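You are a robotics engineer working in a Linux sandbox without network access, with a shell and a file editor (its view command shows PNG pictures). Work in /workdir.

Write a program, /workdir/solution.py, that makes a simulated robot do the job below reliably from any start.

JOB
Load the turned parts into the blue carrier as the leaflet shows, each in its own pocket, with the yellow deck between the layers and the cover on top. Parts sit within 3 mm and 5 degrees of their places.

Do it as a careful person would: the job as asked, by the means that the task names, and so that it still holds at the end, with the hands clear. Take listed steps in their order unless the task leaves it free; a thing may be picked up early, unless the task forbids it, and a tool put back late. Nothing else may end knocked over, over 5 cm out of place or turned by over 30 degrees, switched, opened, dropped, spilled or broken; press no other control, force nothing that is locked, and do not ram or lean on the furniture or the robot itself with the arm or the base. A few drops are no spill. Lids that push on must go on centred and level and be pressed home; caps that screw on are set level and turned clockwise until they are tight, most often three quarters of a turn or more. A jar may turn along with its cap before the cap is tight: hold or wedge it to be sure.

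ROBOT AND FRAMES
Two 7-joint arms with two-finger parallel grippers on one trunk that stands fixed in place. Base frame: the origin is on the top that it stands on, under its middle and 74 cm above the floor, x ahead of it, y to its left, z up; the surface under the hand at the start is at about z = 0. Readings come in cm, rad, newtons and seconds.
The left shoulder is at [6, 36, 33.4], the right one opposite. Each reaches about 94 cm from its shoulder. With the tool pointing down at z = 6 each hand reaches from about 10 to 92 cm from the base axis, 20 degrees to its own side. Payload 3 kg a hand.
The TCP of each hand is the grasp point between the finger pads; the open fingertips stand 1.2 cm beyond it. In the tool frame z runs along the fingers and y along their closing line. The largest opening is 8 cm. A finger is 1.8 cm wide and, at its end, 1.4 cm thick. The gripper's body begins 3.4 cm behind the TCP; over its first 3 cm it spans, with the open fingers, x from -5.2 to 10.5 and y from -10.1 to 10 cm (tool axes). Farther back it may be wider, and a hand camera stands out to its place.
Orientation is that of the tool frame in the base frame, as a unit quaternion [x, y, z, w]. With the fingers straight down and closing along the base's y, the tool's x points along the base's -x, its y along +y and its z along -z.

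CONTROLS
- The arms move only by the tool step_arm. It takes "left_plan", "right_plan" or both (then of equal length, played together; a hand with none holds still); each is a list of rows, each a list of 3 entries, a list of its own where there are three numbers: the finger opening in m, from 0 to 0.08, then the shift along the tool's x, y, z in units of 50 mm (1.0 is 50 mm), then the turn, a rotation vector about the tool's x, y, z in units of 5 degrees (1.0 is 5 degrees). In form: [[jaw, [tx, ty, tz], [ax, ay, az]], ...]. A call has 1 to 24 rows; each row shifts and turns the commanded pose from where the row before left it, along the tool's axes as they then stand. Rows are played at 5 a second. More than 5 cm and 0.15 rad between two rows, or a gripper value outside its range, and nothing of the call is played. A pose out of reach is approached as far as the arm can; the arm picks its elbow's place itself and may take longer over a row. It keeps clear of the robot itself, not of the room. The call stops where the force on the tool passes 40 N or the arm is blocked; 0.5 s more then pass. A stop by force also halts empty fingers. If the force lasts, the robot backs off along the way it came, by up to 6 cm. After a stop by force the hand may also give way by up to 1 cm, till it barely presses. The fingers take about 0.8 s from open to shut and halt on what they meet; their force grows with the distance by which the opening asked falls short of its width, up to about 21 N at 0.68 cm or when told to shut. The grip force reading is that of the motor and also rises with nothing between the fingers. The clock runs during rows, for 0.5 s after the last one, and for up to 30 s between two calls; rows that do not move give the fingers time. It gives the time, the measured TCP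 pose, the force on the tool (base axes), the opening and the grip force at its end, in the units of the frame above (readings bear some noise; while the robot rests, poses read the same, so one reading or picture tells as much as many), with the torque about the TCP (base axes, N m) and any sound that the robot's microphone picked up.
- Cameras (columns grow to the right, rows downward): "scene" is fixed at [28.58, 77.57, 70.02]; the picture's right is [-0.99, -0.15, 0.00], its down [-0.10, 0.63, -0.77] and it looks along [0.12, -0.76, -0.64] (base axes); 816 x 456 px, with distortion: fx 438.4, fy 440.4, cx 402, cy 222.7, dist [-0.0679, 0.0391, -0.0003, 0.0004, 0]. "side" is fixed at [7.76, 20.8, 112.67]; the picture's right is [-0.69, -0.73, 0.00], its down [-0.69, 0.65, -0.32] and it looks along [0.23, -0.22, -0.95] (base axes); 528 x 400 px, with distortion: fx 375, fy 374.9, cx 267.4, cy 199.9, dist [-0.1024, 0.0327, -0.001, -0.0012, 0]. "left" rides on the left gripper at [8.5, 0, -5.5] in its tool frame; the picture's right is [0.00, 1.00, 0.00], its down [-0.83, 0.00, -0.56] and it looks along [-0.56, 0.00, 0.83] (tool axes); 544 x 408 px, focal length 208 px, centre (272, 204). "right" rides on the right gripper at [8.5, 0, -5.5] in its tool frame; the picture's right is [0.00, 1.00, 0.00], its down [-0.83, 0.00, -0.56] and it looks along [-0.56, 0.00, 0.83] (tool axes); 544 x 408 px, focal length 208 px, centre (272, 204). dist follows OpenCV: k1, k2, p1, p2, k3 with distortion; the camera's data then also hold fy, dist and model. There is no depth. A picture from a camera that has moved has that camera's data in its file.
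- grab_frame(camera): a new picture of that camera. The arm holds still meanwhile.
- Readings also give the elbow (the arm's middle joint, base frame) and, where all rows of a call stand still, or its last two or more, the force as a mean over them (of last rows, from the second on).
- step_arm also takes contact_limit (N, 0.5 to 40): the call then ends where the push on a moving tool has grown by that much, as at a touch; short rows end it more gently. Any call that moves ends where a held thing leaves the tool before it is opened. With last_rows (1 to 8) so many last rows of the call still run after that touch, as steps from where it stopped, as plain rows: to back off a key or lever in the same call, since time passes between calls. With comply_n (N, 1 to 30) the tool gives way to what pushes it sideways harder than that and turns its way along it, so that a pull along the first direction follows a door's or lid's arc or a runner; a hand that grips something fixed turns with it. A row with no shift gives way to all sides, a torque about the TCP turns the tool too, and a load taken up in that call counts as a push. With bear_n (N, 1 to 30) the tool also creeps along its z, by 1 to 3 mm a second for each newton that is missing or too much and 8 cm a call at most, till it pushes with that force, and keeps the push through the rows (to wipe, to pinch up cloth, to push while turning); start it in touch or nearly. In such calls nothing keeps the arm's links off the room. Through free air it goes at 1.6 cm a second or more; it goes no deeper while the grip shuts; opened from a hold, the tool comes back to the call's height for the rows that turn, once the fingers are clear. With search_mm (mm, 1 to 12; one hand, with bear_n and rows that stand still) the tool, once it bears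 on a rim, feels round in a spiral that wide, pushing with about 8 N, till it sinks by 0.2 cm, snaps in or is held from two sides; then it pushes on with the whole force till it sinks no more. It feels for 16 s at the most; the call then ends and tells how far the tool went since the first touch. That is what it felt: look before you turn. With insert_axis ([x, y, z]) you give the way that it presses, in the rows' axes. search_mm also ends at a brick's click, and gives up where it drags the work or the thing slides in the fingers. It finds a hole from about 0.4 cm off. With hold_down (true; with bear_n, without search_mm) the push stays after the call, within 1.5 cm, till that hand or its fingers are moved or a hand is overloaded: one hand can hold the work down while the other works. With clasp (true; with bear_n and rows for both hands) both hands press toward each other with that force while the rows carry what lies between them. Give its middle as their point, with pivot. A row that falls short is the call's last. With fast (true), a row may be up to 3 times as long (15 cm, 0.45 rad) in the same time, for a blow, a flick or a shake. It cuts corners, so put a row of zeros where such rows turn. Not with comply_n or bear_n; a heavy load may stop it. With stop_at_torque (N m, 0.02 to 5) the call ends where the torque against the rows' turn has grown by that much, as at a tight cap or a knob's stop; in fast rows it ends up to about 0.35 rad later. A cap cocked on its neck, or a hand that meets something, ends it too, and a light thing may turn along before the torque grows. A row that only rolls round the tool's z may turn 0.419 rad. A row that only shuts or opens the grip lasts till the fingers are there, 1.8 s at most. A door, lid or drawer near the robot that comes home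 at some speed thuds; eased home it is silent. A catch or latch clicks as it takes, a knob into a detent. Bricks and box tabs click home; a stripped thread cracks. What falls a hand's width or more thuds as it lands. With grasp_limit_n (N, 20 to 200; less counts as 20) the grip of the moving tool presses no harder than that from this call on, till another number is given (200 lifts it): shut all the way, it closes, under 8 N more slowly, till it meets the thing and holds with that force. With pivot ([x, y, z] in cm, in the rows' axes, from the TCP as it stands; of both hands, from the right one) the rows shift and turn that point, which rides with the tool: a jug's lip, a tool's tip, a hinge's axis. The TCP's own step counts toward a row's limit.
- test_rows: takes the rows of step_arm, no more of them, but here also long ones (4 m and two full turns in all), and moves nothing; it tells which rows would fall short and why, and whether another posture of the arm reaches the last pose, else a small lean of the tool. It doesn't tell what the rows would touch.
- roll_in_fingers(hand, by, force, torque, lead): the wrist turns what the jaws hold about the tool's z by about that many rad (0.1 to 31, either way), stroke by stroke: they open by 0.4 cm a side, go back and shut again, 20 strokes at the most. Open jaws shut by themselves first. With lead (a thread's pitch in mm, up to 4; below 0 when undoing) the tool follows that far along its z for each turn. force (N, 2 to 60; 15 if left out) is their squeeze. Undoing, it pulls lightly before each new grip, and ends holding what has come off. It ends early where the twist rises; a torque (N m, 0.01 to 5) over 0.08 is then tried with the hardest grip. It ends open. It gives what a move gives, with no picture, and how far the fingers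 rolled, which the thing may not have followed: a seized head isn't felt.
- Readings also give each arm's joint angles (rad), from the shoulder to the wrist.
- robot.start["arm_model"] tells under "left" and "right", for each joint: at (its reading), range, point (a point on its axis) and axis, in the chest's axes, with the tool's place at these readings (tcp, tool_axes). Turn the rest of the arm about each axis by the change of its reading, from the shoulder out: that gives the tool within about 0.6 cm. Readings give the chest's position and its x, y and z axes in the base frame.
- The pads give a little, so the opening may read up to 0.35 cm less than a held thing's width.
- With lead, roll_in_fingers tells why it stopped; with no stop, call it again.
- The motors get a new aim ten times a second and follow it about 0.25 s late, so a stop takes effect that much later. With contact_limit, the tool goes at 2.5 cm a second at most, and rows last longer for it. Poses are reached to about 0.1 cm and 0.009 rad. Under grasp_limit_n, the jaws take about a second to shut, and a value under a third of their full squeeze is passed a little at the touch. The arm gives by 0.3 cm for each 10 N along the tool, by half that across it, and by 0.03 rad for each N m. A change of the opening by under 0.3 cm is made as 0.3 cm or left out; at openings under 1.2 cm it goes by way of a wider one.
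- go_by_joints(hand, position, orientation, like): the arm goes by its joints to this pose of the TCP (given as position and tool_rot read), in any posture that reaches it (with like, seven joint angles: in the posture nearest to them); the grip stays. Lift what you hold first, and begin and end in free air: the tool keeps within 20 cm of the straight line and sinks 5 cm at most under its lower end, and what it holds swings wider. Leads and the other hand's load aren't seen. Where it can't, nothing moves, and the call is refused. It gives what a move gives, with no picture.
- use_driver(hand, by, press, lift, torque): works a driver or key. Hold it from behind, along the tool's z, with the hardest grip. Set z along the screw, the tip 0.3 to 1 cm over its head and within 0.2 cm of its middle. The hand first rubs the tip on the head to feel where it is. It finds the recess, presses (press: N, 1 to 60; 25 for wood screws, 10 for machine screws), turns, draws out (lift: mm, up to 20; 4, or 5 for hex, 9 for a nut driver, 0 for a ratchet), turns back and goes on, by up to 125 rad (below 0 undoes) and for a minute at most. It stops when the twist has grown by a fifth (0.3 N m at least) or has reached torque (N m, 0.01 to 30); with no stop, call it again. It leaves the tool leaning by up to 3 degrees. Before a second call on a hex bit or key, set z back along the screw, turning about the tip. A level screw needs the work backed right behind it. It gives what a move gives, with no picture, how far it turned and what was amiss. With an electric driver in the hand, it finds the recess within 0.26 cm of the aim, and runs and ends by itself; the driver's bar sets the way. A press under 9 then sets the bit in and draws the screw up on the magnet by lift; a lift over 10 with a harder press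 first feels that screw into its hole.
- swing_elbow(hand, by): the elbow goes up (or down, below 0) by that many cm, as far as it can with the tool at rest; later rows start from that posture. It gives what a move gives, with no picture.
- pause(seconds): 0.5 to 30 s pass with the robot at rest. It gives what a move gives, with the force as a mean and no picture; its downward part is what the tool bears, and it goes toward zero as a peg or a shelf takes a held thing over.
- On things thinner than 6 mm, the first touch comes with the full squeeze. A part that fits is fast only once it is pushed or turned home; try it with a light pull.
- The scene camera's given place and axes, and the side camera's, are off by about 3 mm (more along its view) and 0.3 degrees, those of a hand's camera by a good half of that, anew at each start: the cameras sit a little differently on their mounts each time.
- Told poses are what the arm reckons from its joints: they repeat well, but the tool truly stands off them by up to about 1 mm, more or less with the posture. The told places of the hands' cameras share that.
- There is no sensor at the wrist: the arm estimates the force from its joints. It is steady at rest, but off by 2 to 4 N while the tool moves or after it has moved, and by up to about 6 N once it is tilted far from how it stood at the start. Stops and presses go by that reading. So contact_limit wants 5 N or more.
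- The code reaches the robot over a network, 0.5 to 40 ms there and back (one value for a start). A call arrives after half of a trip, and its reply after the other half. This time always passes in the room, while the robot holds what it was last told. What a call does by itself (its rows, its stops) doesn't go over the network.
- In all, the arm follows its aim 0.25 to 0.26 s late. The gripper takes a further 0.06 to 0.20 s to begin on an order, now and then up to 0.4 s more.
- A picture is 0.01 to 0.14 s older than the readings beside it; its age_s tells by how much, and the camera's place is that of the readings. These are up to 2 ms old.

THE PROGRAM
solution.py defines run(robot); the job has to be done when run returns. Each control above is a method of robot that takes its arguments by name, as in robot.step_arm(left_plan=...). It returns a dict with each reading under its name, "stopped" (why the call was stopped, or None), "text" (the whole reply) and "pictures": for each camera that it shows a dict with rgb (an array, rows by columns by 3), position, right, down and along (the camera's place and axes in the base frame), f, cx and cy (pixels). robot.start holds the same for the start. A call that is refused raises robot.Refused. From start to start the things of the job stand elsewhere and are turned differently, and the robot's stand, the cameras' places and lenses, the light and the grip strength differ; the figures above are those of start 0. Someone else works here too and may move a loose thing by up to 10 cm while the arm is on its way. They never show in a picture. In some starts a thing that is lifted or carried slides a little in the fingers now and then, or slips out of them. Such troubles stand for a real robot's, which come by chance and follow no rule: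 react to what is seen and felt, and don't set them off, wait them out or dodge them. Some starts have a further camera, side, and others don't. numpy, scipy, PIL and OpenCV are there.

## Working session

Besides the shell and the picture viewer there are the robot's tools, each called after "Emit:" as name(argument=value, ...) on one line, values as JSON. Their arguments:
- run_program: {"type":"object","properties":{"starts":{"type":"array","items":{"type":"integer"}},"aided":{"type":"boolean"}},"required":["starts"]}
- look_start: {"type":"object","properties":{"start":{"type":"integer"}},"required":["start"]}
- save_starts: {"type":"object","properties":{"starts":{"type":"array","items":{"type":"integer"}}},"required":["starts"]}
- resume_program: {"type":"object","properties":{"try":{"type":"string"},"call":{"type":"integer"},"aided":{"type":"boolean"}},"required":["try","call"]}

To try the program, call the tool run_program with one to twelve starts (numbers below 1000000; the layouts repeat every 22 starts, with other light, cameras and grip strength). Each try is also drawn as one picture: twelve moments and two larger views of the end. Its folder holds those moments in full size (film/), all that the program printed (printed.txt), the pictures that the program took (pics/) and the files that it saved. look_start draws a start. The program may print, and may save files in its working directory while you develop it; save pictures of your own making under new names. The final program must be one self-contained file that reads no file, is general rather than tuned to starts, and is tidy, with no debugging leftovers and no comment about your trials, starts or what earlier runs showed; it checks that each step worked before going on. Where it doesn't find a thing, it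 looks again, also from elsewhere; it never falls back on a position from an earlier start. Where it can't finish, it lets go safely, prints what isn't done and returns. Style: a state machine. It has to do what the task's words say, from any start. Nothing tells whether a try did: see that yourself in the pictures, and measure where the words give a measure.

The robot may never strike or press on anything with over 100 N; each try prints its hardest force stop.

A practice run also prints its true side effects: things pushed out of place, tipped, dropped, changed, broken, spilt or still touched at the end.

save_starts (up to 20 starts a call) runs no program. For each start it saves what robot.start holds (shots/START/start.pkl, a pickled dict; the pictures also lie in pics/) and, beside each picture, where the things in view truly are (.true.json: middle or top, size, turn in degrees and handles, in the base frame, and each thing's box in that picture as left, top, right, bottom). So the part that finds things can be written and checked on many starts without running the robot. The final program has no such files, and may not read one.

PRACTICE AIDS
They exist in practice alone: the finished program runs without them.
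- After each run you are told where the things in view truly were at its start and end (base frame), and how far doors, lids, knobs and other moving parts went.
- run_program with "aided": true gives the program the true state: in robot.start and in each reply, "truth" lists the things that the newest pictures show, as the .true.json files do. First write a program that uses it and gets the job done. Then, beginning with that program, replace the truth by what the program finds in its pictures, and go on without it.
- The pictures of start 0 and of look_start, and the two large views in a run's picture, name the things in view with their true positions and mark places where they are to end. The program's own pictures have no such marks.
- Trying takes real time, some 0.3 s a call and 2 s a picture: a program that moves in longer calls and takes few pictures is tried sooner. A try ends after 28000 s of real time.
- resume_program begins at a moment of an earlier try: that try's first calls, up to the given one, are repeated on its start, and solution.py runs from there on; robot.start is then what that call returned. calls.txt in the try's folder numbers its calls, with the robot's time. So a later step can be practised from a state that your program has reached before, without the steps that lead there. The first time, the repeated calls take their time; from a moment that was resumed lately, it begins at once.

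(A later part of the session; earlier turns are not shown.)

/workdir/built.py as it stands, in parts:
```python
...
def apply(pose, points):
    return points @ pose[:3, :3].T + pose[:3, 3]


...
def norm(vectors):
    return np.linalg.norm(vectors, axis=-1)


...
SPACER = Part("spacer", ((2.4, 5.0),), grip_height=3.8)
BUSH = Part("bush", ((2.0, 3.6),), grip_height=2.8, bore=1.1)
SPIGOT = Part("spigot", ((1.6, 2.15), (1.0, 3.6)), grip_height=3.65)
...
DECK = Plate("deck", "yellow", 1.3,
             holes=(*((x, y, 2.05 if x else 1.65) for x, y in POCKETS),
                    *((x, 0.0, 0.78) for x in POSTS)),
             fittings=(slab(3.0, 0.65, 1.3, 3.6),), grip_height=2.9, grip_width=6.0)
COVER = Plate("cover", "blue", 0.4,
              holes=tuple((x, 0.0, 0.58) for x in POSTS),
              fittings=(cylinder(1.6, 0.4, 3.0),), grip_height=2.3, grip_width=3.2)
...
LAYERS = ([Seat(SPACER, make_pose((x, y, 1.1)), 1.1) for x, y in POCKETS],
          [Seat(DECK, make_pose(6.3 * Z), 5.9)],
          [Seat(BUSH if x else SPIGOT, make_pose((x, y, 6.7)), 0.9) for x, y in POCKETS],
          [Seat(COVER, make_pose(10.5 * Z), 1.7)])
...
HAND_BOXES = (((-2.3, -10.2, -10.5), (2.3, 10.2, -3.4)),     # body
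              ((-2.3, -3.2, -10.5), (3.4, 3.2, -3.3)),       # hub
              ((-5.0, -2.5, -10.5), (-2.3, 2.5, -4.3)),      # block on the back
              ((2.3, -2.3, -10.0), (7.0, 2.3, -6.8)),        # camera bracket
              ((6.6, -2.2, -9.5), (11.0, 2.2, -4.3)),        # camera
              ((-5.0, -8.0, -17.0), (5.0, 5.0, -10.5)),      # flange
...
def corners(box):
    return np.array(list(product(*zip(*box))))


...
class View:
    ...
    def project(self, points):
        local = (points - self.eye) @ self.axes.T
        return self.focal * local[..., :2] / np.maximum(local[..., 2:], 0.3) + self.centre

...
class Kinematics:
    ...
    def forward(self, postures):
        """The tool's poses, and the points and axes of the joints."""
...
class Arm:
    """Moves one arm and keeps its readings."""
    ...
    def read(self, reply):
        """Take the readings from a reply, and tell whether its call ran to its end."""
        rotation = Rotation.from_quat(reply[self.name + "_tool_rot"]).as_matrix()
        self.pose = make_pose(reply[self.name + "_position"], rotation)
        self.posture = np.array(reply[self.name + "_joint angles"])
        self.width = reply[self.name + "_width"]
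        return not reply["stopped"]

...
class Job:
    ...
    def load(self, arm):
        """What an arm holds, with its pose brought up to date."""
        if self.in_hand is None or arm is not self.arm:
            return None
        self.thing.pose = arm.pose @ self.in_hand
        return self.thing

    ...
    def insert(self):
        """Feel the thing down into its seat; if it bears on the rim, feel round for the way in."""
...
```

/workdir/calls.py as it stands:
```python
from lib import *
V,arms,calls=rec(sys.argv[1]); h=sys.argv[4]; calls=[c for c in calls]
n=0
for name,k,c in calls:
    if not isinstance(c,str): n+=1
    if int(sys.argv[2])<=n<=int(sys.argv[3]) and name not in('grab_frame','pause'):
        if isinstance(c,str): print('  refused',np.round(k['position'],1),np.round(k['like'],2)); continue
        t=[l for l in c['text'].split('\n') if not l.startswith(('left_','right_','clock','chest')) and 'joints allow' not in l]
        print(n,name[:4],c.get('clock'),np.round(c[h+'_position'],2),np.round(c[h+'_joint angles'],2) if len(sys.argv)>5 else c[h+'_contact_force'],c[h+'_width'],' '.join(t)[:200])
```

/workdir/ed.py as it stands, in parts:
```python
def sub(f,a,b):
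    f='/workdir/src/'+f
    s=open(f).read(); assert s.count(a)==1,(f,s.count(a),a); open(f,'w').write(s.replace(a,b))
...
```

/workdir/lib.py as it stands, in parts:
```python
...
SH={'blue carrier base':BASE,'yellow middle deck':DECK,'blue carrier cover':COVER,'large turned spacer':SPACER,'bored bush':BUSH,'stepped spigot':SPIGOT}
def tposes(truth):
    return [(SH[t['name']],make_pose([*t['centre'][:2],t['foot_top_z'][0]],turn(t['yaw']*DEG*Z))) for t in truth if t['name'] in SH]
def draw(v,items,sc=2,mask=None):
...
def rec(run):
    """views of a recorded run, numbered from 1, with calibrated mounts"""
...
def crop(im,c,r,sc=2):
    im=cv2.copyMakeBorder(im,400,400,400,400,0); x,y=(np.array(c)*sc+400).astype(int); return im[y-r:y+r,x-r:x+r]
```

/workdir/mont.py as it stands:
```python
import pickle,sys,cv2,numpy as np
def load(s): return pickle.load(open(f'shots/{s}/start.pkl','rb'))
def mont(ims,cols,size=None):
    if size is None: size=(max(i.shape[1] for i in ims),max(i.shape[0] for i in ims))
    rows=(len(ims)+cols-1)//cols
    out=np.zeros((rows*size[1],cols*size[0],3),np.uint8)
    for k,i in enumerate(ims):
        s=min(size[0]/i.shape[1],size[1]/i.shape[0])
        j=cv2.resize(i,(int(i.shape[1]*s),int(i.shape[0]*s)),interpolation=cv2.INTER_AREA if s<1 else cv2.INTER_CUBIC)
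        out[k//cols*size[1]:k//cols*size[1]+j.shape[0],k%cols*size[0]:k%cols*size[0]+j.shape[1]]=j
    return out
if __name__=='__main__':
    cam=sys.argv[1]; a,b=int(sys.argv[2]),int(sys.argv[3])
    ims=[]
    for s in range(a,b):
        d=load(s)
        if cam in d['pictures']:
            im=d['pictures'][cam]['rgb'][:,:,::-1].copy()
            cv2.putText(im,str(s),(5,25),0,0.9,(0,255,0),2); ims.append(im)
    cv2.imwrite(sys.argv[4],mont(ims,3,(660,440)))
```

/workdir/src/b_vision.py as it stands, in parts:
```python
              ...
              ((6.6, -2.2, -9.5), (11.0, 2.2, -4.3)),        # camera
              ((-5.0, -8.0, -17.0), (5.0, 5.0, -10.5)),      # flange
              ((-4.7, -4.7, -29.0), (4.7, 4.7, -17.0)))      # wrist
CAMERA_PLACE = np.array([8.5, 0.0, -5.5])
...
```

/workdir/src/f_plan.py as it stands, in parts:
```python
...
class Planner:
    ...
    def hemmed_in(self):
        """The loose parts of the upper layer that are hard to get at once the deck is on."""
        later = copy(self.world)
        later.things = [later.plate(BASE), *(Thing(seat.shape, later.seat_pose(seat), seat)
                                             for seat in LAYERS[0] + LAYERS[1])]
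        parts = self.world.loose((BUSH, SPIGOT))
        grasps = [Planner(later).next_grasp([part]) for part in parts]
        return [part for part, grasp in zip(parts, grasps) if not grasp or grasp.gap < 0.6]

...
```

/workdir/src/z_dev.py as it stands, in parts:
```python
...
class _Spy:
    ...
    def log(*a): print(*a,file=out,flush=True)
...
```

```bash
cd /workdir && cat lg.sh; grep -n -B12 -A4 "passed its limit" runs/014_start116/log.txt | cut -c1-260; python calls.py 014_start116 190 196 left q | cut -c1-400; grep -n -A9 "GRASP t=291" runs/014_start116/log.txt | cut -c1-200;  grep -n -B5 "GRASP t=291" runs/014_start116/log.txt | cut -c1-200
```

```text
#!/bin/sh
# compact log: only states with choices, bad fits, stops
grep -v -E '^   (feel .* True|fit#[0-9]+ [a-z]+ [0-9]+ [0-9]+ [0-9.]+  d|stop step_arm ..contact_limit)' $1/log.txt | sed -E 's/ +/ /g; s/\[ /[/g; s/ call /#/' | cut -c1-${2:-150} | awk '/^[A-Z_]+ t=/{printf "%s %s ",$1,$2; next}{print}'
152-   stop step_arm ['contact_limit'] stopped in row 4 (left hand): the force on the tool changed by as much as was asked; the commanded pose now li
153-   feel left [27.39  9.8   4.64] False miss [0.11 0.04 1.2 ] [0.14 0.02 0.11] w 4.77 F [-0.5, 1.7, -3.0]
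154-   stop step_arm ['bear_n', 'search_mm', 'insert_axis'] stopped in row 2 (left hand): it sank and bears again, or is held from two sides; the commanded pose is now th
155-   bear: clock: 259.1
156-RELEASE t=259 call 183 pic 37
157-   fit#38 carrier 110 110 1.00  d [-0.02 -0.02  0.02] [0.01 0.01 0.02] true-err [-0.14 -0.21  0.02] tilt 0
158-   fit#38 spacer 48 46 0.96  d [0.01 0.02 0.  ] [-0. -0. -0.] true-err [-0.03 -0.19  0.03] tilt 0
159-CHOOSE t=264 call 188 pic 38
160-  > left spacer [20.5  29.17  4.11] yaw -68 pitch 45 cost 15.2 [1.07 8.97] [ 0.75 -0.49  0.03  2.98 -0.27  1.4  -0.25] cpu 1.9
161-APPROACH t=264 call 188 pic 38
162-   fit#39 spacer 48 42 0.88  d [ 0.03  0.21 -0.  ] [-0.   -0.    0.01] true-err [ 0.03 -0.12 -0.  ] tilt 0
163-GRASP t=270 call 192 pic 39
164:   stop step_arm ['contact_limit'] stopped in row 3 (left hand): the force on the tool passed its limit at 40 N (the readings are from after the 
165-   feel left [20.53 29.38  4.11] False miss [-0.04 -0.15  1.74] [-1.1  -1.2  -0.13] w 6.57 F [-0.6, 2.9, 0.5]
166-SEARCH t=275 call 195 pic 39
167-   15 cover(49.6,-6.2) deck(50.2,30.3) carrier(31.5,10.1) spacer*(27.5,10.1) spacer*(27.5,2.9) spacer*(35.5,10.1) spigot(40.0,51.7) spigot(17.7,-27.7) spacer*(35.5,2.9) spacer*(35.5,17.3) spacer(20.5,29.4) bush(47.8,51.5) bush(28.8,-35.3) bush(31.2,32.8) b
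168-CHOOSE t=285 call 205 pic 42
190 go_b 269.1 [20.49 29.24 18.98] [ 0.74 -0.49  0.04  2.98 -0.27  1.4  -0.26] 6.57 
193 step 271.5 [20.54 29.25  9.15] [ 0.69 -0.08  0.04  2.99 -0.37  0.99 -0.13] 6.57 
194 step 273.6 [20.49 29.23  5.85] [ 0.67  0.07  0.03  2.98 -0.45  0.84 -0.04] 6.57 stops so far: 1, the hardest at 40 N stopped in row 3 (left hand): the force on the tool passed its limit at 40 N (the readings are from after the stop); the commanded pose is now the measured one
195 step 275.1 [20.59 29.16 19.03] [ 0.72 -0.52  0.06  2.99 -0.26  1.39 -0.27] 6.57 stops so far: 1, the hardest at 40 N
196 step 276.1 [20.6  29.15 19.02] [ 0.72 -0.51  0.06  2.99 -0.26  1.39 -0.27] 7.96 stops so far: 1, the hardest at 40 N
172:GRASP t=291 call 209 pic 43
173-   feel left [20.46 29.47  4.18] True miss [0.05 0.03 0.  ] [ 0.3   0.18 -0.2 ] w 6.57 F [0.0, 0.9, 0.4]
174-   fit#44 spacer 48 29 0.60 BAD d [-0.11 -0.09 -0.01] [0. 0. 0.] true-err [-0.14 -0.12 -0.02] tilt 0
175-APPROACH t=298 call 214 pic 44
176-   fit#45 spacer 48 48 1.00  d [ 0.   -0.02 -0.01] [-0.    0.    0.02] true-err [-0.03 -0.05 -0.02] tilt 0
177-GRASP t=300 call 218 pic 45
178-   feel left [20.47 29.45  4.18] True miss [-0.09 -0.03  0.01] [-0.28  0.15 -0.03] w 6.57 F [2.1, 1.2, -2.3]
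179-   fit#46 spacer 48 26 0.54 BAD d [-0.14 -0.08 -0.01] [0. 0. 0.] true-err [-0.17 -0.13 -0.02] tilt 0
180-   width 4.73 in_hand [-3.5   0.    2.34]
181-CARRY t=309 call 225 pic 46
167-   15 cover(49.6,-6.2) deck(50.2,30.3) carrier(31.5,10.1) spacer*(27.5,10.1) spacer*(27.5,2.9) spacer*(35.5,10.1) spigot(40.0,51.7) spigot(17.7,-27.7) spacer*(35.5,2.9) spacer*(35.5,17.3) spacer(2
168-CHOOSE t=285 call 205 pic 42
169-  > left spacer [20.53 29.38  4.18] yaw 38 pitch 55 cost 17.6 [ 0.64 23.23] [-0.07 -0.41 -0.05  2.98  0.42  1.46  0.3 ] cpu 2.4
170-APPROACH t=285 call 205 pic 42
171-   fit#43 spacer 48 48 1.00  d [-0.06  0.09 -0.  ] [-0.    0.    0.01] true-err [-0.04 -0.03 -0.01] tilt 0
172:GRASP t=291 call 209 pic 43
```

```bash
cd /workdir && cat > tmp/v1.py <<'E'
import sys; sys.path.insert(0,'/workdir')
from lib import *
import re
ims=[]
for f in sorted(glob.glob('/workdir/runs/014*/log.txt')):
    run=f.split('/')[3]; st=None; L=[]
    for l in open(f):
        if re.match('[A-Z_]+ t=',l): st=l.split()[0]
        m=re.match(r'\s+fit#(\d+) (\w+) (\d+) (\d+) \S+ BAD .*true-err \[(.*)\]',l)
        if m and st=='GRASP' and norm(np.array(m[5].split(),float))<1: L.append((int(m[1]),m[2],m[4]))
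    if L: V,arms,calls=rec(run)
    for n,name,c in L:
        v=V[n]; sh={'spacer':SPACER,'bush':BUSH,'spigot':SPIGOT,'deck':DECK,'cover':COVER}[name]
        T=min([p for s,p in tposes(v.truth) if s is sh],key=lambda p:norm(p[:3,3]-v.tool[:3,3]))
        im=crop(draw(v,[(sh,T)],1),v.project(T[:3,3]+3*Z),110,1).copy(); cv2.putText(im,f'{run[-3:]}#{n} {c}',(3,14),0,.5,(0,255,0)); ims.append(im)
print(len(ims))
while len(ims)%6: ims.append(ims[0]*0)
cv2.imwrite('/workdir/tmp/a.png',np.vstack([np.hstack(ims[i:i+6]) for i in range(0,len(ims),6)]))
E
python tmp/v1.py
```

```text
33
```

View /workdir/tmp/a.png

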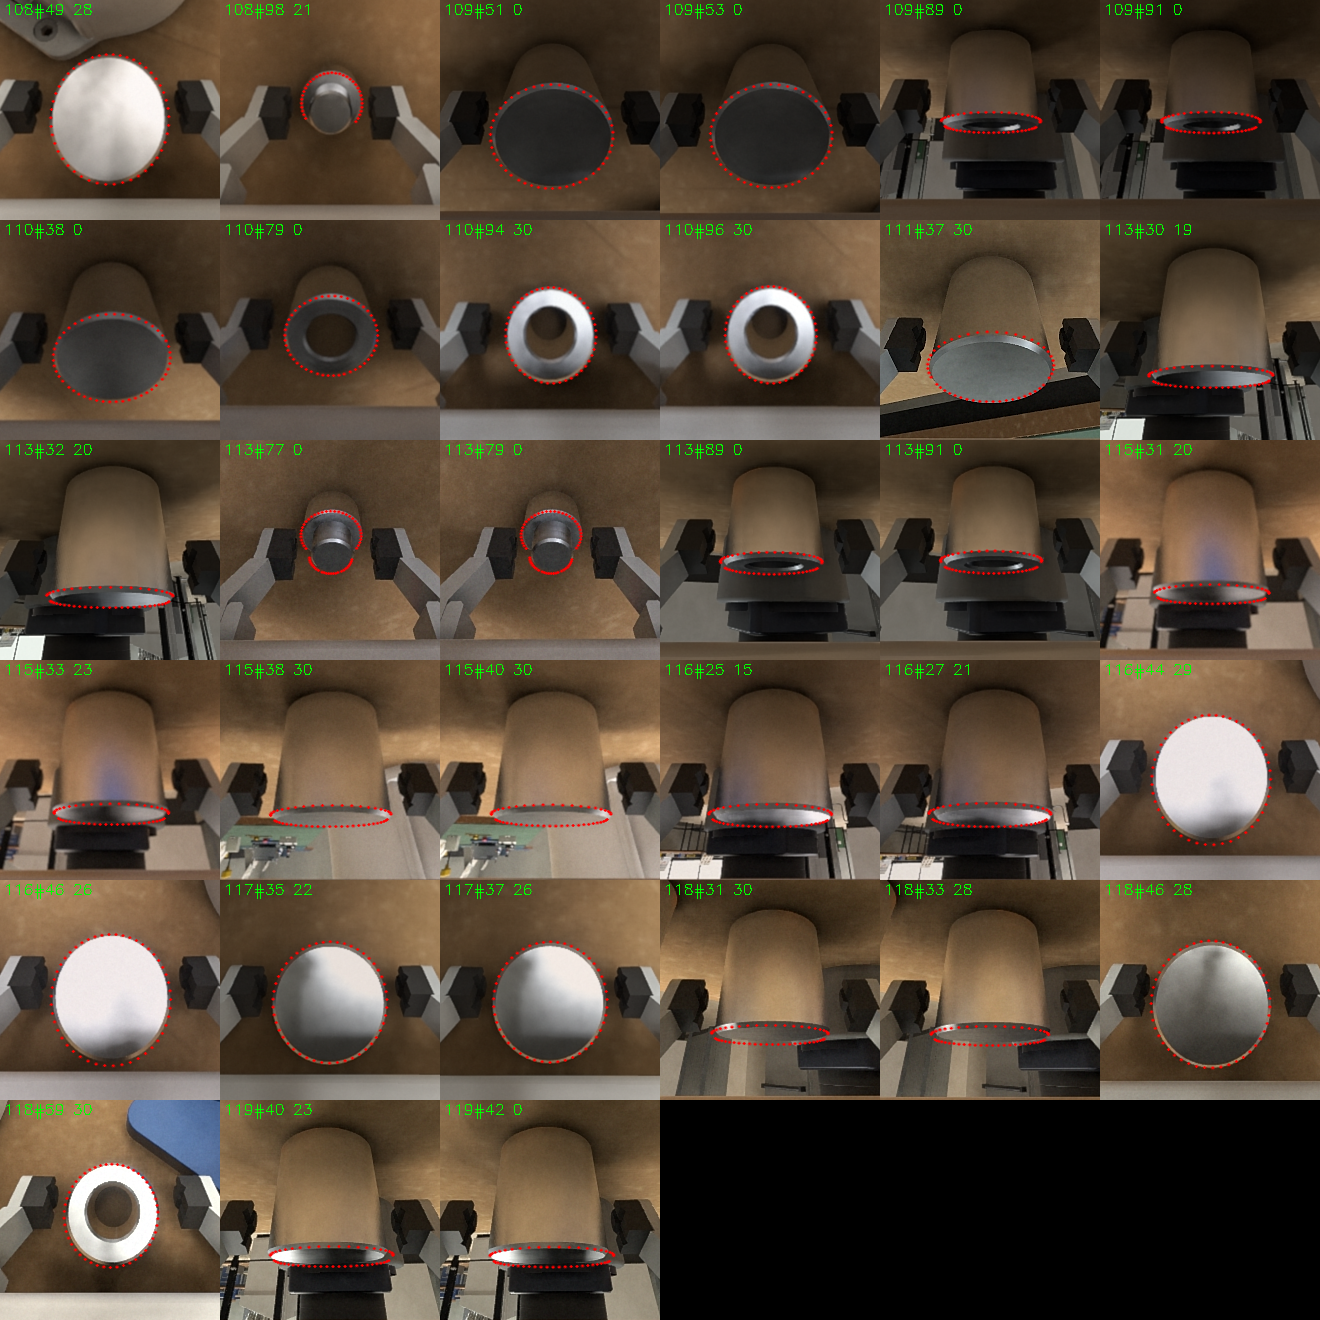

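```bash
cd /workdir && cat > tmp/v2.py <<'E'
import sys; sys.path.insert(0,'/workdir')
from lib import *
rows=[]
for f in sorted(glob.glob('/workdir/runs/01[14]*/rec.pkl')):
    start,calls=pickle.load(open(f,'rb')); arms={n:Arm(NS(start=start),n) for n in('left','right')}
    for i,(n,k,c) in enumerate(calls):
        if n!='step_arm' or isinstance(c,str) or 'contact_limit' not in k: continue
        a=arms['left' if 'left_plan' in k else 'right']; a.read(c)
        _,(P,),(A,)=a.chain.forward(a.posture)
        w=P[5]; r=norm((w-a.foot)[:2])
        ends=[w+s*6*A[5] for s in(-1,1)]
        sh=[P[1]+s*A[1] for s in np.linspace(-6,6,7)]
        col=[a.foot+z*Z for z in range(0,34)]
        if r<16: rows.append((round(r,1),f.split('/')[3],i,a.name,round(w[2],1),'col',cdist(ends,col).min(1).round(1),'sh',cdist(ends,sh).min(1).round(1),a.posture.round(2),'STOP' if c['stopped'] and '40 N' in c['stopped'] else ''))
for r in sorted(rows,key=lambda r:r[0])[:24]: print(*r)
E
python tmp/v2.py; ls runs/014_start116/film
```

```text
00_0s.png
01_38s.png
02_68s.png
03_107s.png
04_137s.png
05_193s.png
06_242s.png
07_335s.png
08_425s.png
09_587s.png
10_688s.png
11_780s.png
```

```bash
cd /workdir && sed -i 's/if r<16/if r<24/' tmp/v2.py && python tmp/v2.py | cut -c1-170; python - <<'E'
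from lib import *
V,arms,calls=rec('014_start116')
c=calls[194][2]; print(c['text'][:900])
a=arms[0]; a.read(c); _,(P,),(A,)=a.chain.forward(a.posture); print(P,a.chain.low,a.chain.high)
for t in V[39].truth: print(t['name'],t['centre'])
E
```

```text
21.3 011_start102 157 left 26.0 col [21.7 22.5] sh [23.  21.5] [-0.72  0.11 -0.24  3.   -0.06  0.25 -0.11] 
21.3 014_start113 117 right 26.3 col [20.9 23.4] sh [22.1 22.2] [-0.73  0.09  0.25  3.    0.21  0.4   0.1 ] 
21.4 014_start113 369 right 25.8 col [22.4 22.1] sh [23.6 21.5] [-0.9   0.11  0.18  2.99 -0.03  0.25  0.1 ] 
21.4 014_start113 378 right 25.9 col [21.7 22.8] sh [22.1 23.2] [-0.68  0.11 -0.01  2.99  0.09  0.25  0.01] 
21.4 014_start117 410 left 25.0 col [21.6 22.7] sh [21.6 24.1] [-0.4   0.16  0.13  2.98 -0.11  0.22  0.1 ] 
21.5 014_start114 333 right 24.4 col [22.5 22.1] sh [23.2 23.4] [-0.35  0.19 -0.04  2.97 -0.02 -0.02 -1.54] 
21.5 014_start116 435 right 25.4 col [22.2 22.5] sh [22.8 23.1] [0.03 0.13 0.   2.98 0.02 0.37 0.01] 
21.6 014_start119 226 right 26.1 col [20.4 24.3] sh [21.4 24.2] [-0.5   0.1   0.09  2.99  0.34  0.66  0.04] 
21.7 014_start111 573 right 25.0 col [22.7 22.3] sh [23.4 23.1] [-0.04  0.16 -0.    2.98 -0.04  0.62 -0.01] 
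21.7 014_start112 190 right 26.4 col [19.9 24.8] sh [21.1 24.2] [-0.4   0.09  0.17  2.99  0.43  0.4   0.12] 
21.8 014_start119 497 right 25.0 col [22.9 22.3] sh [23.6 23.1] [-0.54  0.16 -0.01  2.97 -0.05  0.22  0.03] 
21.9 011_start105 87 left 24.5 col [22.5 22.9] sh [23.5 23.7] [ 0.96  0.18 -0.02  2.96 -0.04 -0.01 -2.04] 
21.9 011_start106 50 left 28.0 col [22.5 22.9] sh [21.7 23.2] [ 0.18  0.01  0.1   3.   -0.04  0.12  1.77] 
21.9 014_start109 49 left 28.0 col [22.8 22.6] sh [22.6 22.5] [0.28 0.01 0.01 3.   0.02 0.13 1.71] 
21.9 014_start109 52 left 26.9 col [22.8 22.5] sh [22.9 22.7] [0.28 0.06 0.01 2.99 0.03 0.09 1.7 ] 
21.9 014_start109 53 left 25.6 col [22.9 22.5] sh [23.3 23.1] [0.28 0.13 0.02 2.98 0.04 0.03 1.7 ] 
21.9 014_start118 62 left 26.0 col [22.  23.4] sh [22.4 23.9] [ 0.24  0.11  0.01  2.98 -0.12  0.26 -0.02] 
22.0 011_start101 144 left 26.0 col [23.4 22.1] sh [23.8 22.5] [-0.38  0.11 -0.    2.98  0.11  0.26  0.03] 
22.0 011_start106 54 left 25.5 col [22.5 23.1] sh [23.1 23.6] [ 0.28  0.13 -0.    2.97 -0.05  0.03  1.77] 
22.0 014_start113 101 right 28.0 col [23.2 22.5] sh [23.1 22.2] [ 0.26  0.01  0.02  2.99 -0.06  0.14 -1.35] 
22.0 014_start113 104 right 27.0 col [23.3 22.3] sh [23.5 22.4] [ 0.26  0.06  0.01  2.99 -0.09  0.1  -1.33] 
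22.0 014_start113 105 right 26.7 col [23.4 22.2] sh [23.6 22.4] [ 0.26  0.08  0.    2.98 -0.1   0.09 -1.32] 
22.0 014_start114 360 left 24.4 col [22.9 22.8] sh [23.8 23.8] [-0.04  0.19  0.    2.96  0.   -0.01  0.09] 
22.0 014_start115 357 right 25.0 col [23.1 22.5] sh [23.6 23.5] [-0.8   0.16 -0.04  2.97 -0.05  0.62 -0.01] 
clock: 275.1
left_position: [20.59, 29.16, 19.03]
left_tool_rot: [0.515, 0.772, 0.209, -0.307]
left_contact_force: [-2.1, 0.5, -3.8]
left_moment: [0.3, 0.03, -0.13]
left_width: 6.57
left_gripper_force: 0.0
left_joint angles: [0.719, -0.52, 0.061, 2.993, -0.262, 1.386, -0.269]
left_elbow: [-0.82, 41.3, 64.9]
right_position: [23.74, -74.05, 33.01]
right_tool_rot: [0.532, 0.837, 0.068, -0.109]
right_contact_force: [-0.6, -0.2, -0.1]
right_moment: [-0.14, -0.05, 0.04]
right_width: 8.0
right_gripper_force: 0.1
right_joint angles: [-1.134, -0.225, 0.0, 2.285, -0.002, 1.339, 0.0]
right_elbow: [6.42, -36.9, 65.99]
left joints allow a turn about the tool's z of: [3.84, -3.491]
chest position: [0.0, 0.01, 33.39]
chest axes: [[1.0, 0.0001, 0.0], [-0.0001, 1.0, 0.0], [0.0, 0.0, 1.0]]
stops so far: 1, the hardest at 40 N
[[ 6.    36.01  33.39 ]
 [ 6.    36.01  33.39 ]
 [-5.813 46.35  60.813]
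 [-0.765 41.266 64.909]
 [21.438 20.699 39.883]
 [21.438 20.699 39.883]
 [23.208 22.773 26.296]] [-2.862 -1.728 -2.862  0.105 -2.862 -0.576 -3.648] [2.862 1.728 2.862 3.037 2.862 3.124 2.077]
yellow middle deck [50.2, 30.5, 1.8]
blue carrier cover [49.5, -6.1, 1.5]
large turned spacer [20.5, 29.5, 2.5]
bored bush [31.1, 32.8, 1.8]
large turned spacer [27.4, 10.0, 3.6]
stepped spigot [39.9, 51.6, 1.8]
large turned spacer [27.5, 2.8, 3.6]
bored bush [15.8, 5.3, 1.8]
large turned spacer [35.6, 10.0, 3.6]
bored bush [47.7, 51.5, 1.8]
large turned spacer [35.5, 2.7, 3.6]
stepped spigot [17.6, -27.8, 1.8]
large turned spacer [35.4, 17.2, 3.6]
bored bush [28.7, -35.2, 1.8]
blue carrier base [31.5, 10.0, 6.1]
```

```bash
cd /workdir && cat > tmp/v3.py <<'E'
import sys; sys.path.insert(0,'/workdir')
from lib import *
from mont import load
ims=[]
for s,cam,hand in [(0,'scene','left'),(0,'side','left'),(0,'side','right'),(0,'scene','right')]:
    st=load(s); p=st['pictures'][cam]; a=Arm(NS(start=st),hand)
    R=np.array([p['right'],p['down'],p['along']]); K=np.array([[p['f'],0,p['cx']],[0,p.get('fy',p['f']),p['cy']],[0,0,1.]])
    def pr(P): return cv2.projectPoints((P-p['position'])@R.T,np.zeros(3),np.zeros(3),K,np.array(p['dist']))[0][:,0]
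    sc=2 if (cam,hand)==('scene','left') else 3
    im=cv2.resize(np.asarray(p['rgb'])[:,:,::-1],None,fx=sc,fy=sc,interpolation=cv2.INTER_CUBIC)
    for b in (HAND_BOXES[5],):
        C=pr(apply(a.pose,corners(b)))*sc
        for i in range(8):
            for j in range(i):
                if bin(i^j).count('1')==1: cv2.line(im,tuple(C[i].astype(int)),tuple(C[j].astype(int)),(0,0,255),1)
    u=pr(apply(a.pose,np.array([[-3.1,7.5,-12.1],[0,0,-12]])))
    cv2.circle(im,tuple((u[0]*sc).astype(int)),4,(0,255,0),-1)
    ims.append(crop(im,u[1],190,sc))
cv2.imwrite('/workdir/tmp/a.png',np.hstack(ims))
E
python tmp/v3.py; python - <<'E'
import cv2,numpy as np,glob
fs=sorted(glob.glob('/workdir/runs/013_start0/film/*'))
a=[cv2.imread(f) for f in fs]; print([ (f[-12:],x.shape) for f,x in zip(fs,a)][:3])
cv2.imwrite('/workdir/tmp/b.png',np.vstack([np.hstack([a[0][:,50:650],a[2][:,50:650]]),np.hstack([a[6][:,50:650],a[7][:,50:650]])]))
E
```

```text
[('lm/00_0s.png', (400, 640, 3)), ('m/01_25s.png', (400, 640, 3)), ('m/02_51s.png', (400, 640, 3))]
```

View /workdir/tmp/a.png

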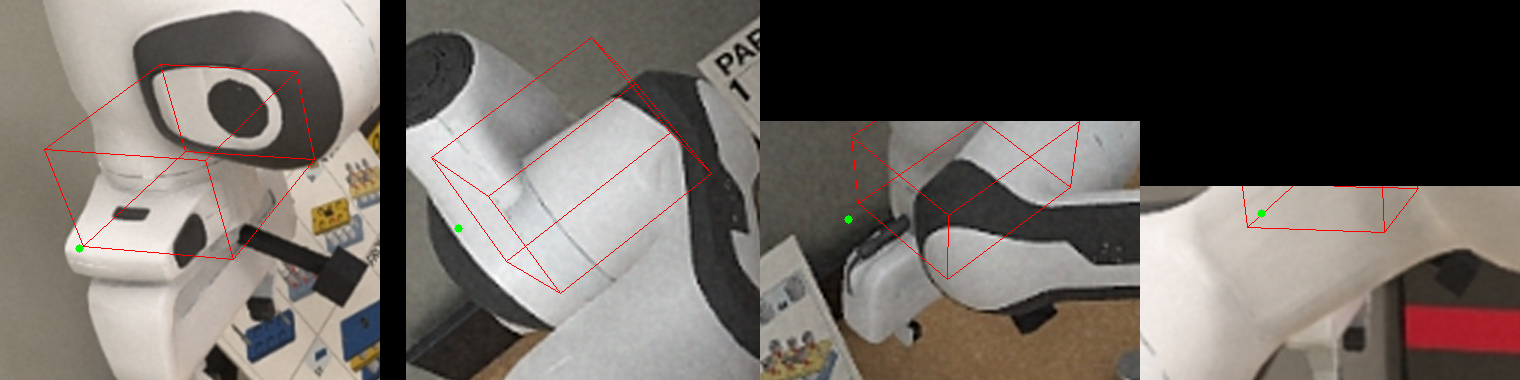

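View /workdir/tmp/b.png

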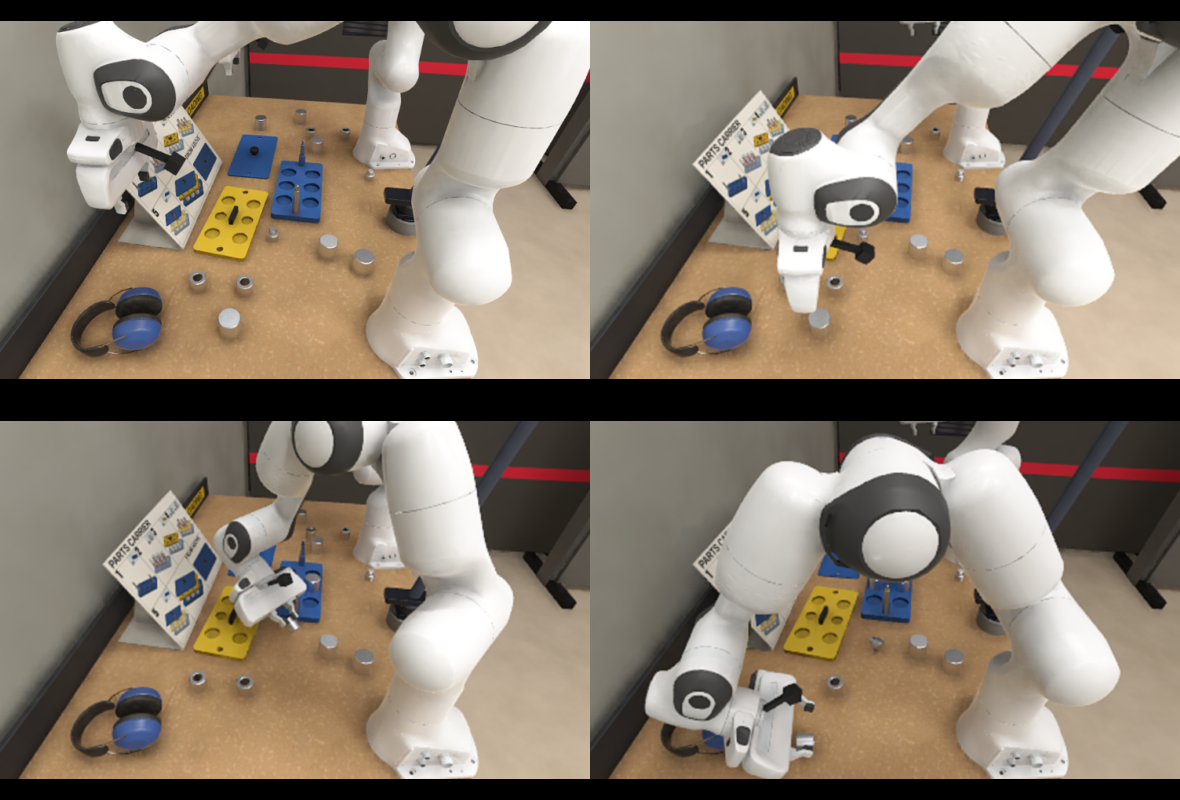

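```bash
cd /workdir && cat > tmp/v4.py <<'E'
import sys; sys.path.insert(0,'/workdir')
from lib import *
from mont import load
ims=[]
B=[((-3.7,0,-15.8),(3.7,9,-10.3))]
for s in range(22):
    st=load(s)
    for cam in st['pictures']:
      if cam not in('scene','side'): continue
      p=st['pictures'][cam]; a=Arm(NS(start=st),'right')
      R=np.array([p['right'],p['down'],p['along']]); K=np.array([[p['f'],0,p['cx']],[0,p.get('fy',p['f']),p['cy']],[0,0,1.]])
      def pr(P): return cv2.projectPoints((P-p['position'])@R.T,np.zeros(3),np.zeros(3),K,np.array(p['dist']))[0][:,0]
      u=pr(apply(a.pose,np.array([[0,0,-10.]])))[0]; h,w=np.asarray(p['rgb']).shape[:2]
      if not(25<u[0]<w-25 and 25<u[1]<h-25): continue
      sc=2
      im=cv2.resize(np.asarray(p['rgb'])[:,:,::-1],None,fx=sc,fy=sc,interpolation=cv2.INTER_CUBIC)
      for b in B:
        C=pr(apply(a.pose,corners(b)))*sc
        for i in range(8):
            for j in range(i):
                if bin(i^j).count('1')==1: cv2.line(im,tuple(C[i].astype(int)),tuple(C[j].astype(int)),(0,0,255),1)
      ims.append(crop(im,u,130,sc))
print(len(ims)); ims=ims[:10]
while len(ims)%5: ims.append(ims[0]*0)
cv2.imwrite('/workdir/tmp/a.png',np.vstack([np.hstack(ims[i:i+5]) for i in range(0,len(ims),5)]))
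E
python tmp/v4.py
```

```text
41
```

View /workdir/tmp/a.png

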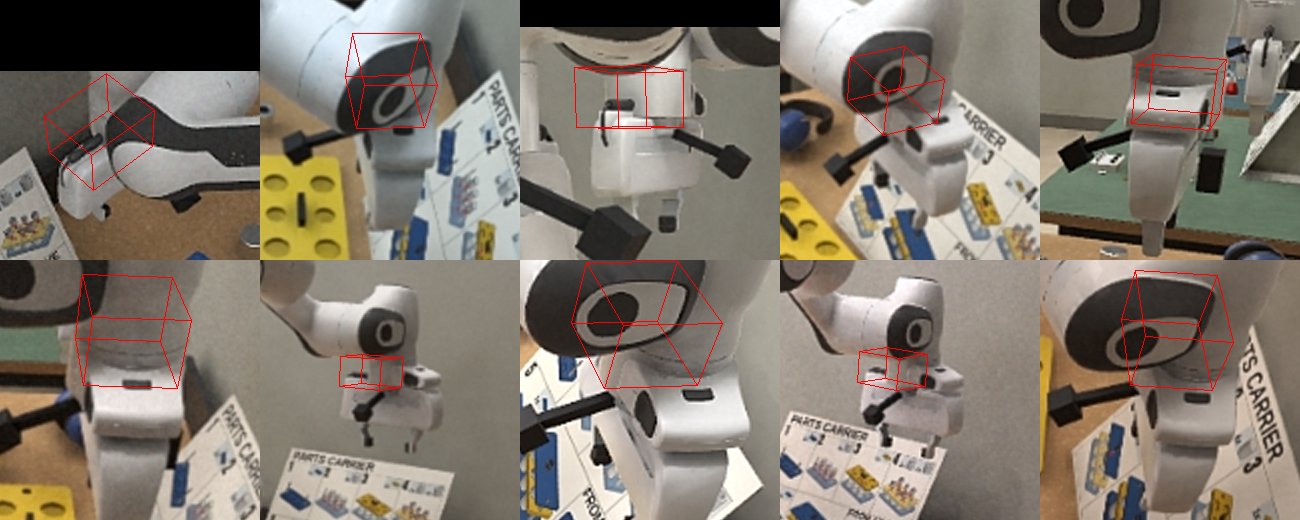

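```bash
cd /workdir && cat ed.py && cat > slips.py <<'E'
from lib import *
import re
for f in sorted(glob.glob(f'/workdir/runs/{sys.argv[1]}*/rec.pkl')):
    start,calls=pickle.load(open(f,'rb')); pic=0
    for i,(n,k,c) in enumerate(calls):
        if n=='grab_frame': pic+=1; continue
        if isinstance(c,str) or 'left the tool' not in str(c['stopped']): continue
        h='left' if '(left hand' in c['stopped'] else 'right'; p=np.array(c[h+'_position'])
        before={(t['name'],tuple(t['centre'])) for n2,_,c2 in calls[:i] if n2=='grab_frame' for t in c2['truth']}
        after=[t for c2 in [c2 for n2,_,c2 in calls[i:] if n2=='grab_frame'][:11] for t in c2['truth'] if t['name'] in SH]
        w=[c2[h+'_width'] for n2,_,c2 in calls[:i] if n2!='grab_frame' and not isinstance(c2,str)][-1]
        name=min([SPACER,BUSH,SPIGOT,DECK,COVER],key=lambda s:abs(s.grip_width-w))
        new=[t for t in after if SH[t['name']] is name and not any(a==t['name'] and norm(np.array(b)-t['centre'])<.15 for a,b in before)]
        print(f.split('/')[3],'pic',pic,'t',c['clock'],n[:4],name.name,p,'->',[(t['centre'],t['tilt']) for t in new[:1]],re.findall('sound.*',c['text'])[:1])
E
python slips.py 014 | cut -c1-220
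```

```text
def sub(f,a,b):
    f='/workdir/src/'+f
    s=open(f).read(); assert s.count(a)==1,(f,s.count(a),a); open(f,'w').write(s.replace(a,b))
def between(f,a,z,b):
    """replace from the start of a up to (not including) z"""
    f='/workdir/src/'+f
    s=open(f).read(); assert s.count(a)==1,(f,s.count(a),a); i=s.index(a); j=s.index(z,i+1) if z else len(s)
    open(f,'w').write(s[:i]+b+s[j:])
014_start109 pic 20 t 132.0 step spacer [ 38.83 -30.73  18.12] -> [([39.3, -33.2, 2.5], 0)] []
014_start109 pic 43 t 304.4 step spacer [10.73 47.51 14.93] -> [([11.5, 47.1, 2.5], 0)] []
014_start110 pic 61 t 401.3 go_b bush [ 36.52 -10.41  19.1 ] -> [([41.1, -10.3, 2.0], 90)] []
014_start110 pic 99 t 638.9 step bush [ 25.5  -64.1   19.09] -> [([25.2, -58.6, 2.0], 90)] []
014_start111 pic 32 t 245.4 go_b spacer [29.77 60.75 19.15] -> [([34.2, 69.8, 2.5], 180)] []
014_start111 pic 44 t 315.4 step spacer [25.41 30.76 14.84] -> [([23.1, 31.5, 2.5], 0)] []
014_start111 pic 52 t 373.1 go_b spacer [33.79 56.3  19.09] -> [([31.5, 59.9, 2.5], 0)] []
014_start111 pic 97 t 611.9 step spigot [ 37.87 -29.51  17.99] -> [([38.5, -32.7, 1.8], 0)] []
014_start112 pic 25 t 180.7 go_b spacer [ 36.34 -51.74  19.11] -> [([34.4, -53.9, 2.5], 0)] []
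014_start114 pic 20 t 129.7 go_b spacer [33.29 12.46 20.  ] -> [([38.7, 12.7, 2.5], 0)] []
014_start115 pic 21 t 155.1 step spacer [ 35.54 -17.16   8.67] -> [([35.4, -17.3, 3.6], 0)] []
014_start119 pic 15 t 104.1 go_b spacer [ 38.83 -41.21  19.23] -> [([35.4, -42.0, 2.5], 0)] []
014_start119 pic 30 t 208.6 step spacer [ 14.25 -18.7   16.07] -> [([11.6, -17.4, 2.5], 0)] []
014_start119 pic 66 t 452.0 step bush [44.06 21.5  12.99] -> [([43.5, 20.7, 1.8], 0)] []
```

```bash
cd /workdir && python - <<'E'
from ed import *
sub('b_vision.py','''              ((-5.0, -8.0, -17.0), (5.0, 5.0, -10.5)),      # flange
              ((-4.7, -4.7, -29.0), (4.7, 4.7, -17.0)))      # wrist''','''              ((-3.9, -9.2, -15.5), (3.9, 9.2, -10.0)),      # lug and plug on the flange
              ((-4.7, -4.7, -29.0), (4.7, 4.7, -10.0)))      # wrist''')
sub('f_plan.py','''                                             for seat in LAYERS[0] + LAYERS[1])]''','''                                             for layer in LAYERS[:3] for seat in layer)]''')
E
cat > tmp/v5.py <<'E'
import sys; sys.path.insert(0,'/workdir')
from lib import *
ims=[]
for s in (0,1,4,100,103,105):
    V,arms,calls=rec(f'013_start{s}'); M=pickle.load(open(f'/workdir/runs/013_start{s}/marks.pkl','rb'))
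    for name,p,last,n in M:
        if name in('deck','cover'): continue
        vs=V[last-n+1:last+1]
        c=[t for v in vs for t in v.truth if t['name'] in SH and SH[t['name']].name==name and t['tilt']>3]
        if not c: print(s,name,'none'); continue
        t=min(c,key=lambda t:norm(p-t['centre'])); print(s,name,t['centre'],t['tilt'],t['yaw'],n)
        for v in vs[:3]: ims.append(crop(draw(v,[],3),v.project(np.array(t['centre'])),80,3))
print(t)
while len(ims)%9: ims.append(ims[0]*0)
ims=[i if i.shape==ims[0].shape else ims[0]*0 for i in ims]
cv2.imwrite('/workdir/tmp/a.png',np.vstack([np.hstack(ims[i:i+9]) for i in range(0,len(ims),9)]))
E
python tmp/v5.py | cut -c1-400 | paste - - -
```

```text
0 spigot [32.9, 14.1, 1.6] 90 50.0 3	0 bush [44.3, 44.1, 2.0] 90 -78.0 3	0 spacer [28.8, 17.8, 2.4] 90 157.0 3
0 bush [53.9, 7.9, 3.3] 90 -89.0 3	0 spigot [29.1, -14.6, 3.9] 90 25.0 3	0 spacer [27.0, -3.8, 4.2] 113 -176.0 3
1 spigot [40.4, -43.1, 1.6] 90 -102.0 3	1 bush [45.7, 57.8, 2.0] 90 -61.0 3	1 bush [45.7, 57.8, 2.0] 90 -61.0 3
1 spigot [13.7, 10.9, 1.6] 90 86.0 3	4 spigot [40.2, 38.0, 1.6] 90 -87.0 3	4 bush [41.1, 31.8, 2.0] 90 -97.0 3
4 spacer [28.5, 24.0, 2.4] 90 -20.0 3	4 bush [55.0, 6.2, 3.0] 62 -153.0 3	4 spigot [40.2, 38.0, 1.6] 90 -87.0 3
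100 spigot [16.4, -7.2, 1.6] 90 -165.0 3	100 bush [32.3, -22.0, 1.8] 180 120.0 3	100 spacer none
100 bush [32.3, -22.0, 1.8] 180 120.0 3	100 spigot [16.4, -7.2, 1.6] 90 -165.0 3	100 spacer none
103 spigot [15.0, 2.1, 1.6] 90 167.0 3	103 bush [47.2, 32.0, 2.0] 90 85.0 3	103 spacer none
103 bush [47.2, 32.0, 2.0] 90 85.0 3	103 spacer [35.5, -10.9, 4.2] 68 170.0 3	105 spigot [16.3, 0.9, 1.6] 90 16.0 3
105 bush [38.3, 22.7, 2.0] 90 68.0 3	105 spacer [44.4, -64.7, 2.4] 90 53.0 3	105 bush [63.6, 4.0, 2.0] 90 128.0 3
105 spigot [31.4, -19.5, 3.9] 90 7.0 3	105 spacer [34.8, -27.0, 4.1] 110 -109.0 3	{'name': 'large turned spacer', 'centre': [34.8, -27.0, 4.1], 'size': [4.8, 4.8, 5.0], 'yaw': -109.0, 'tilt': 110, 'foot_top_z': [0.1, 8.2]}
```

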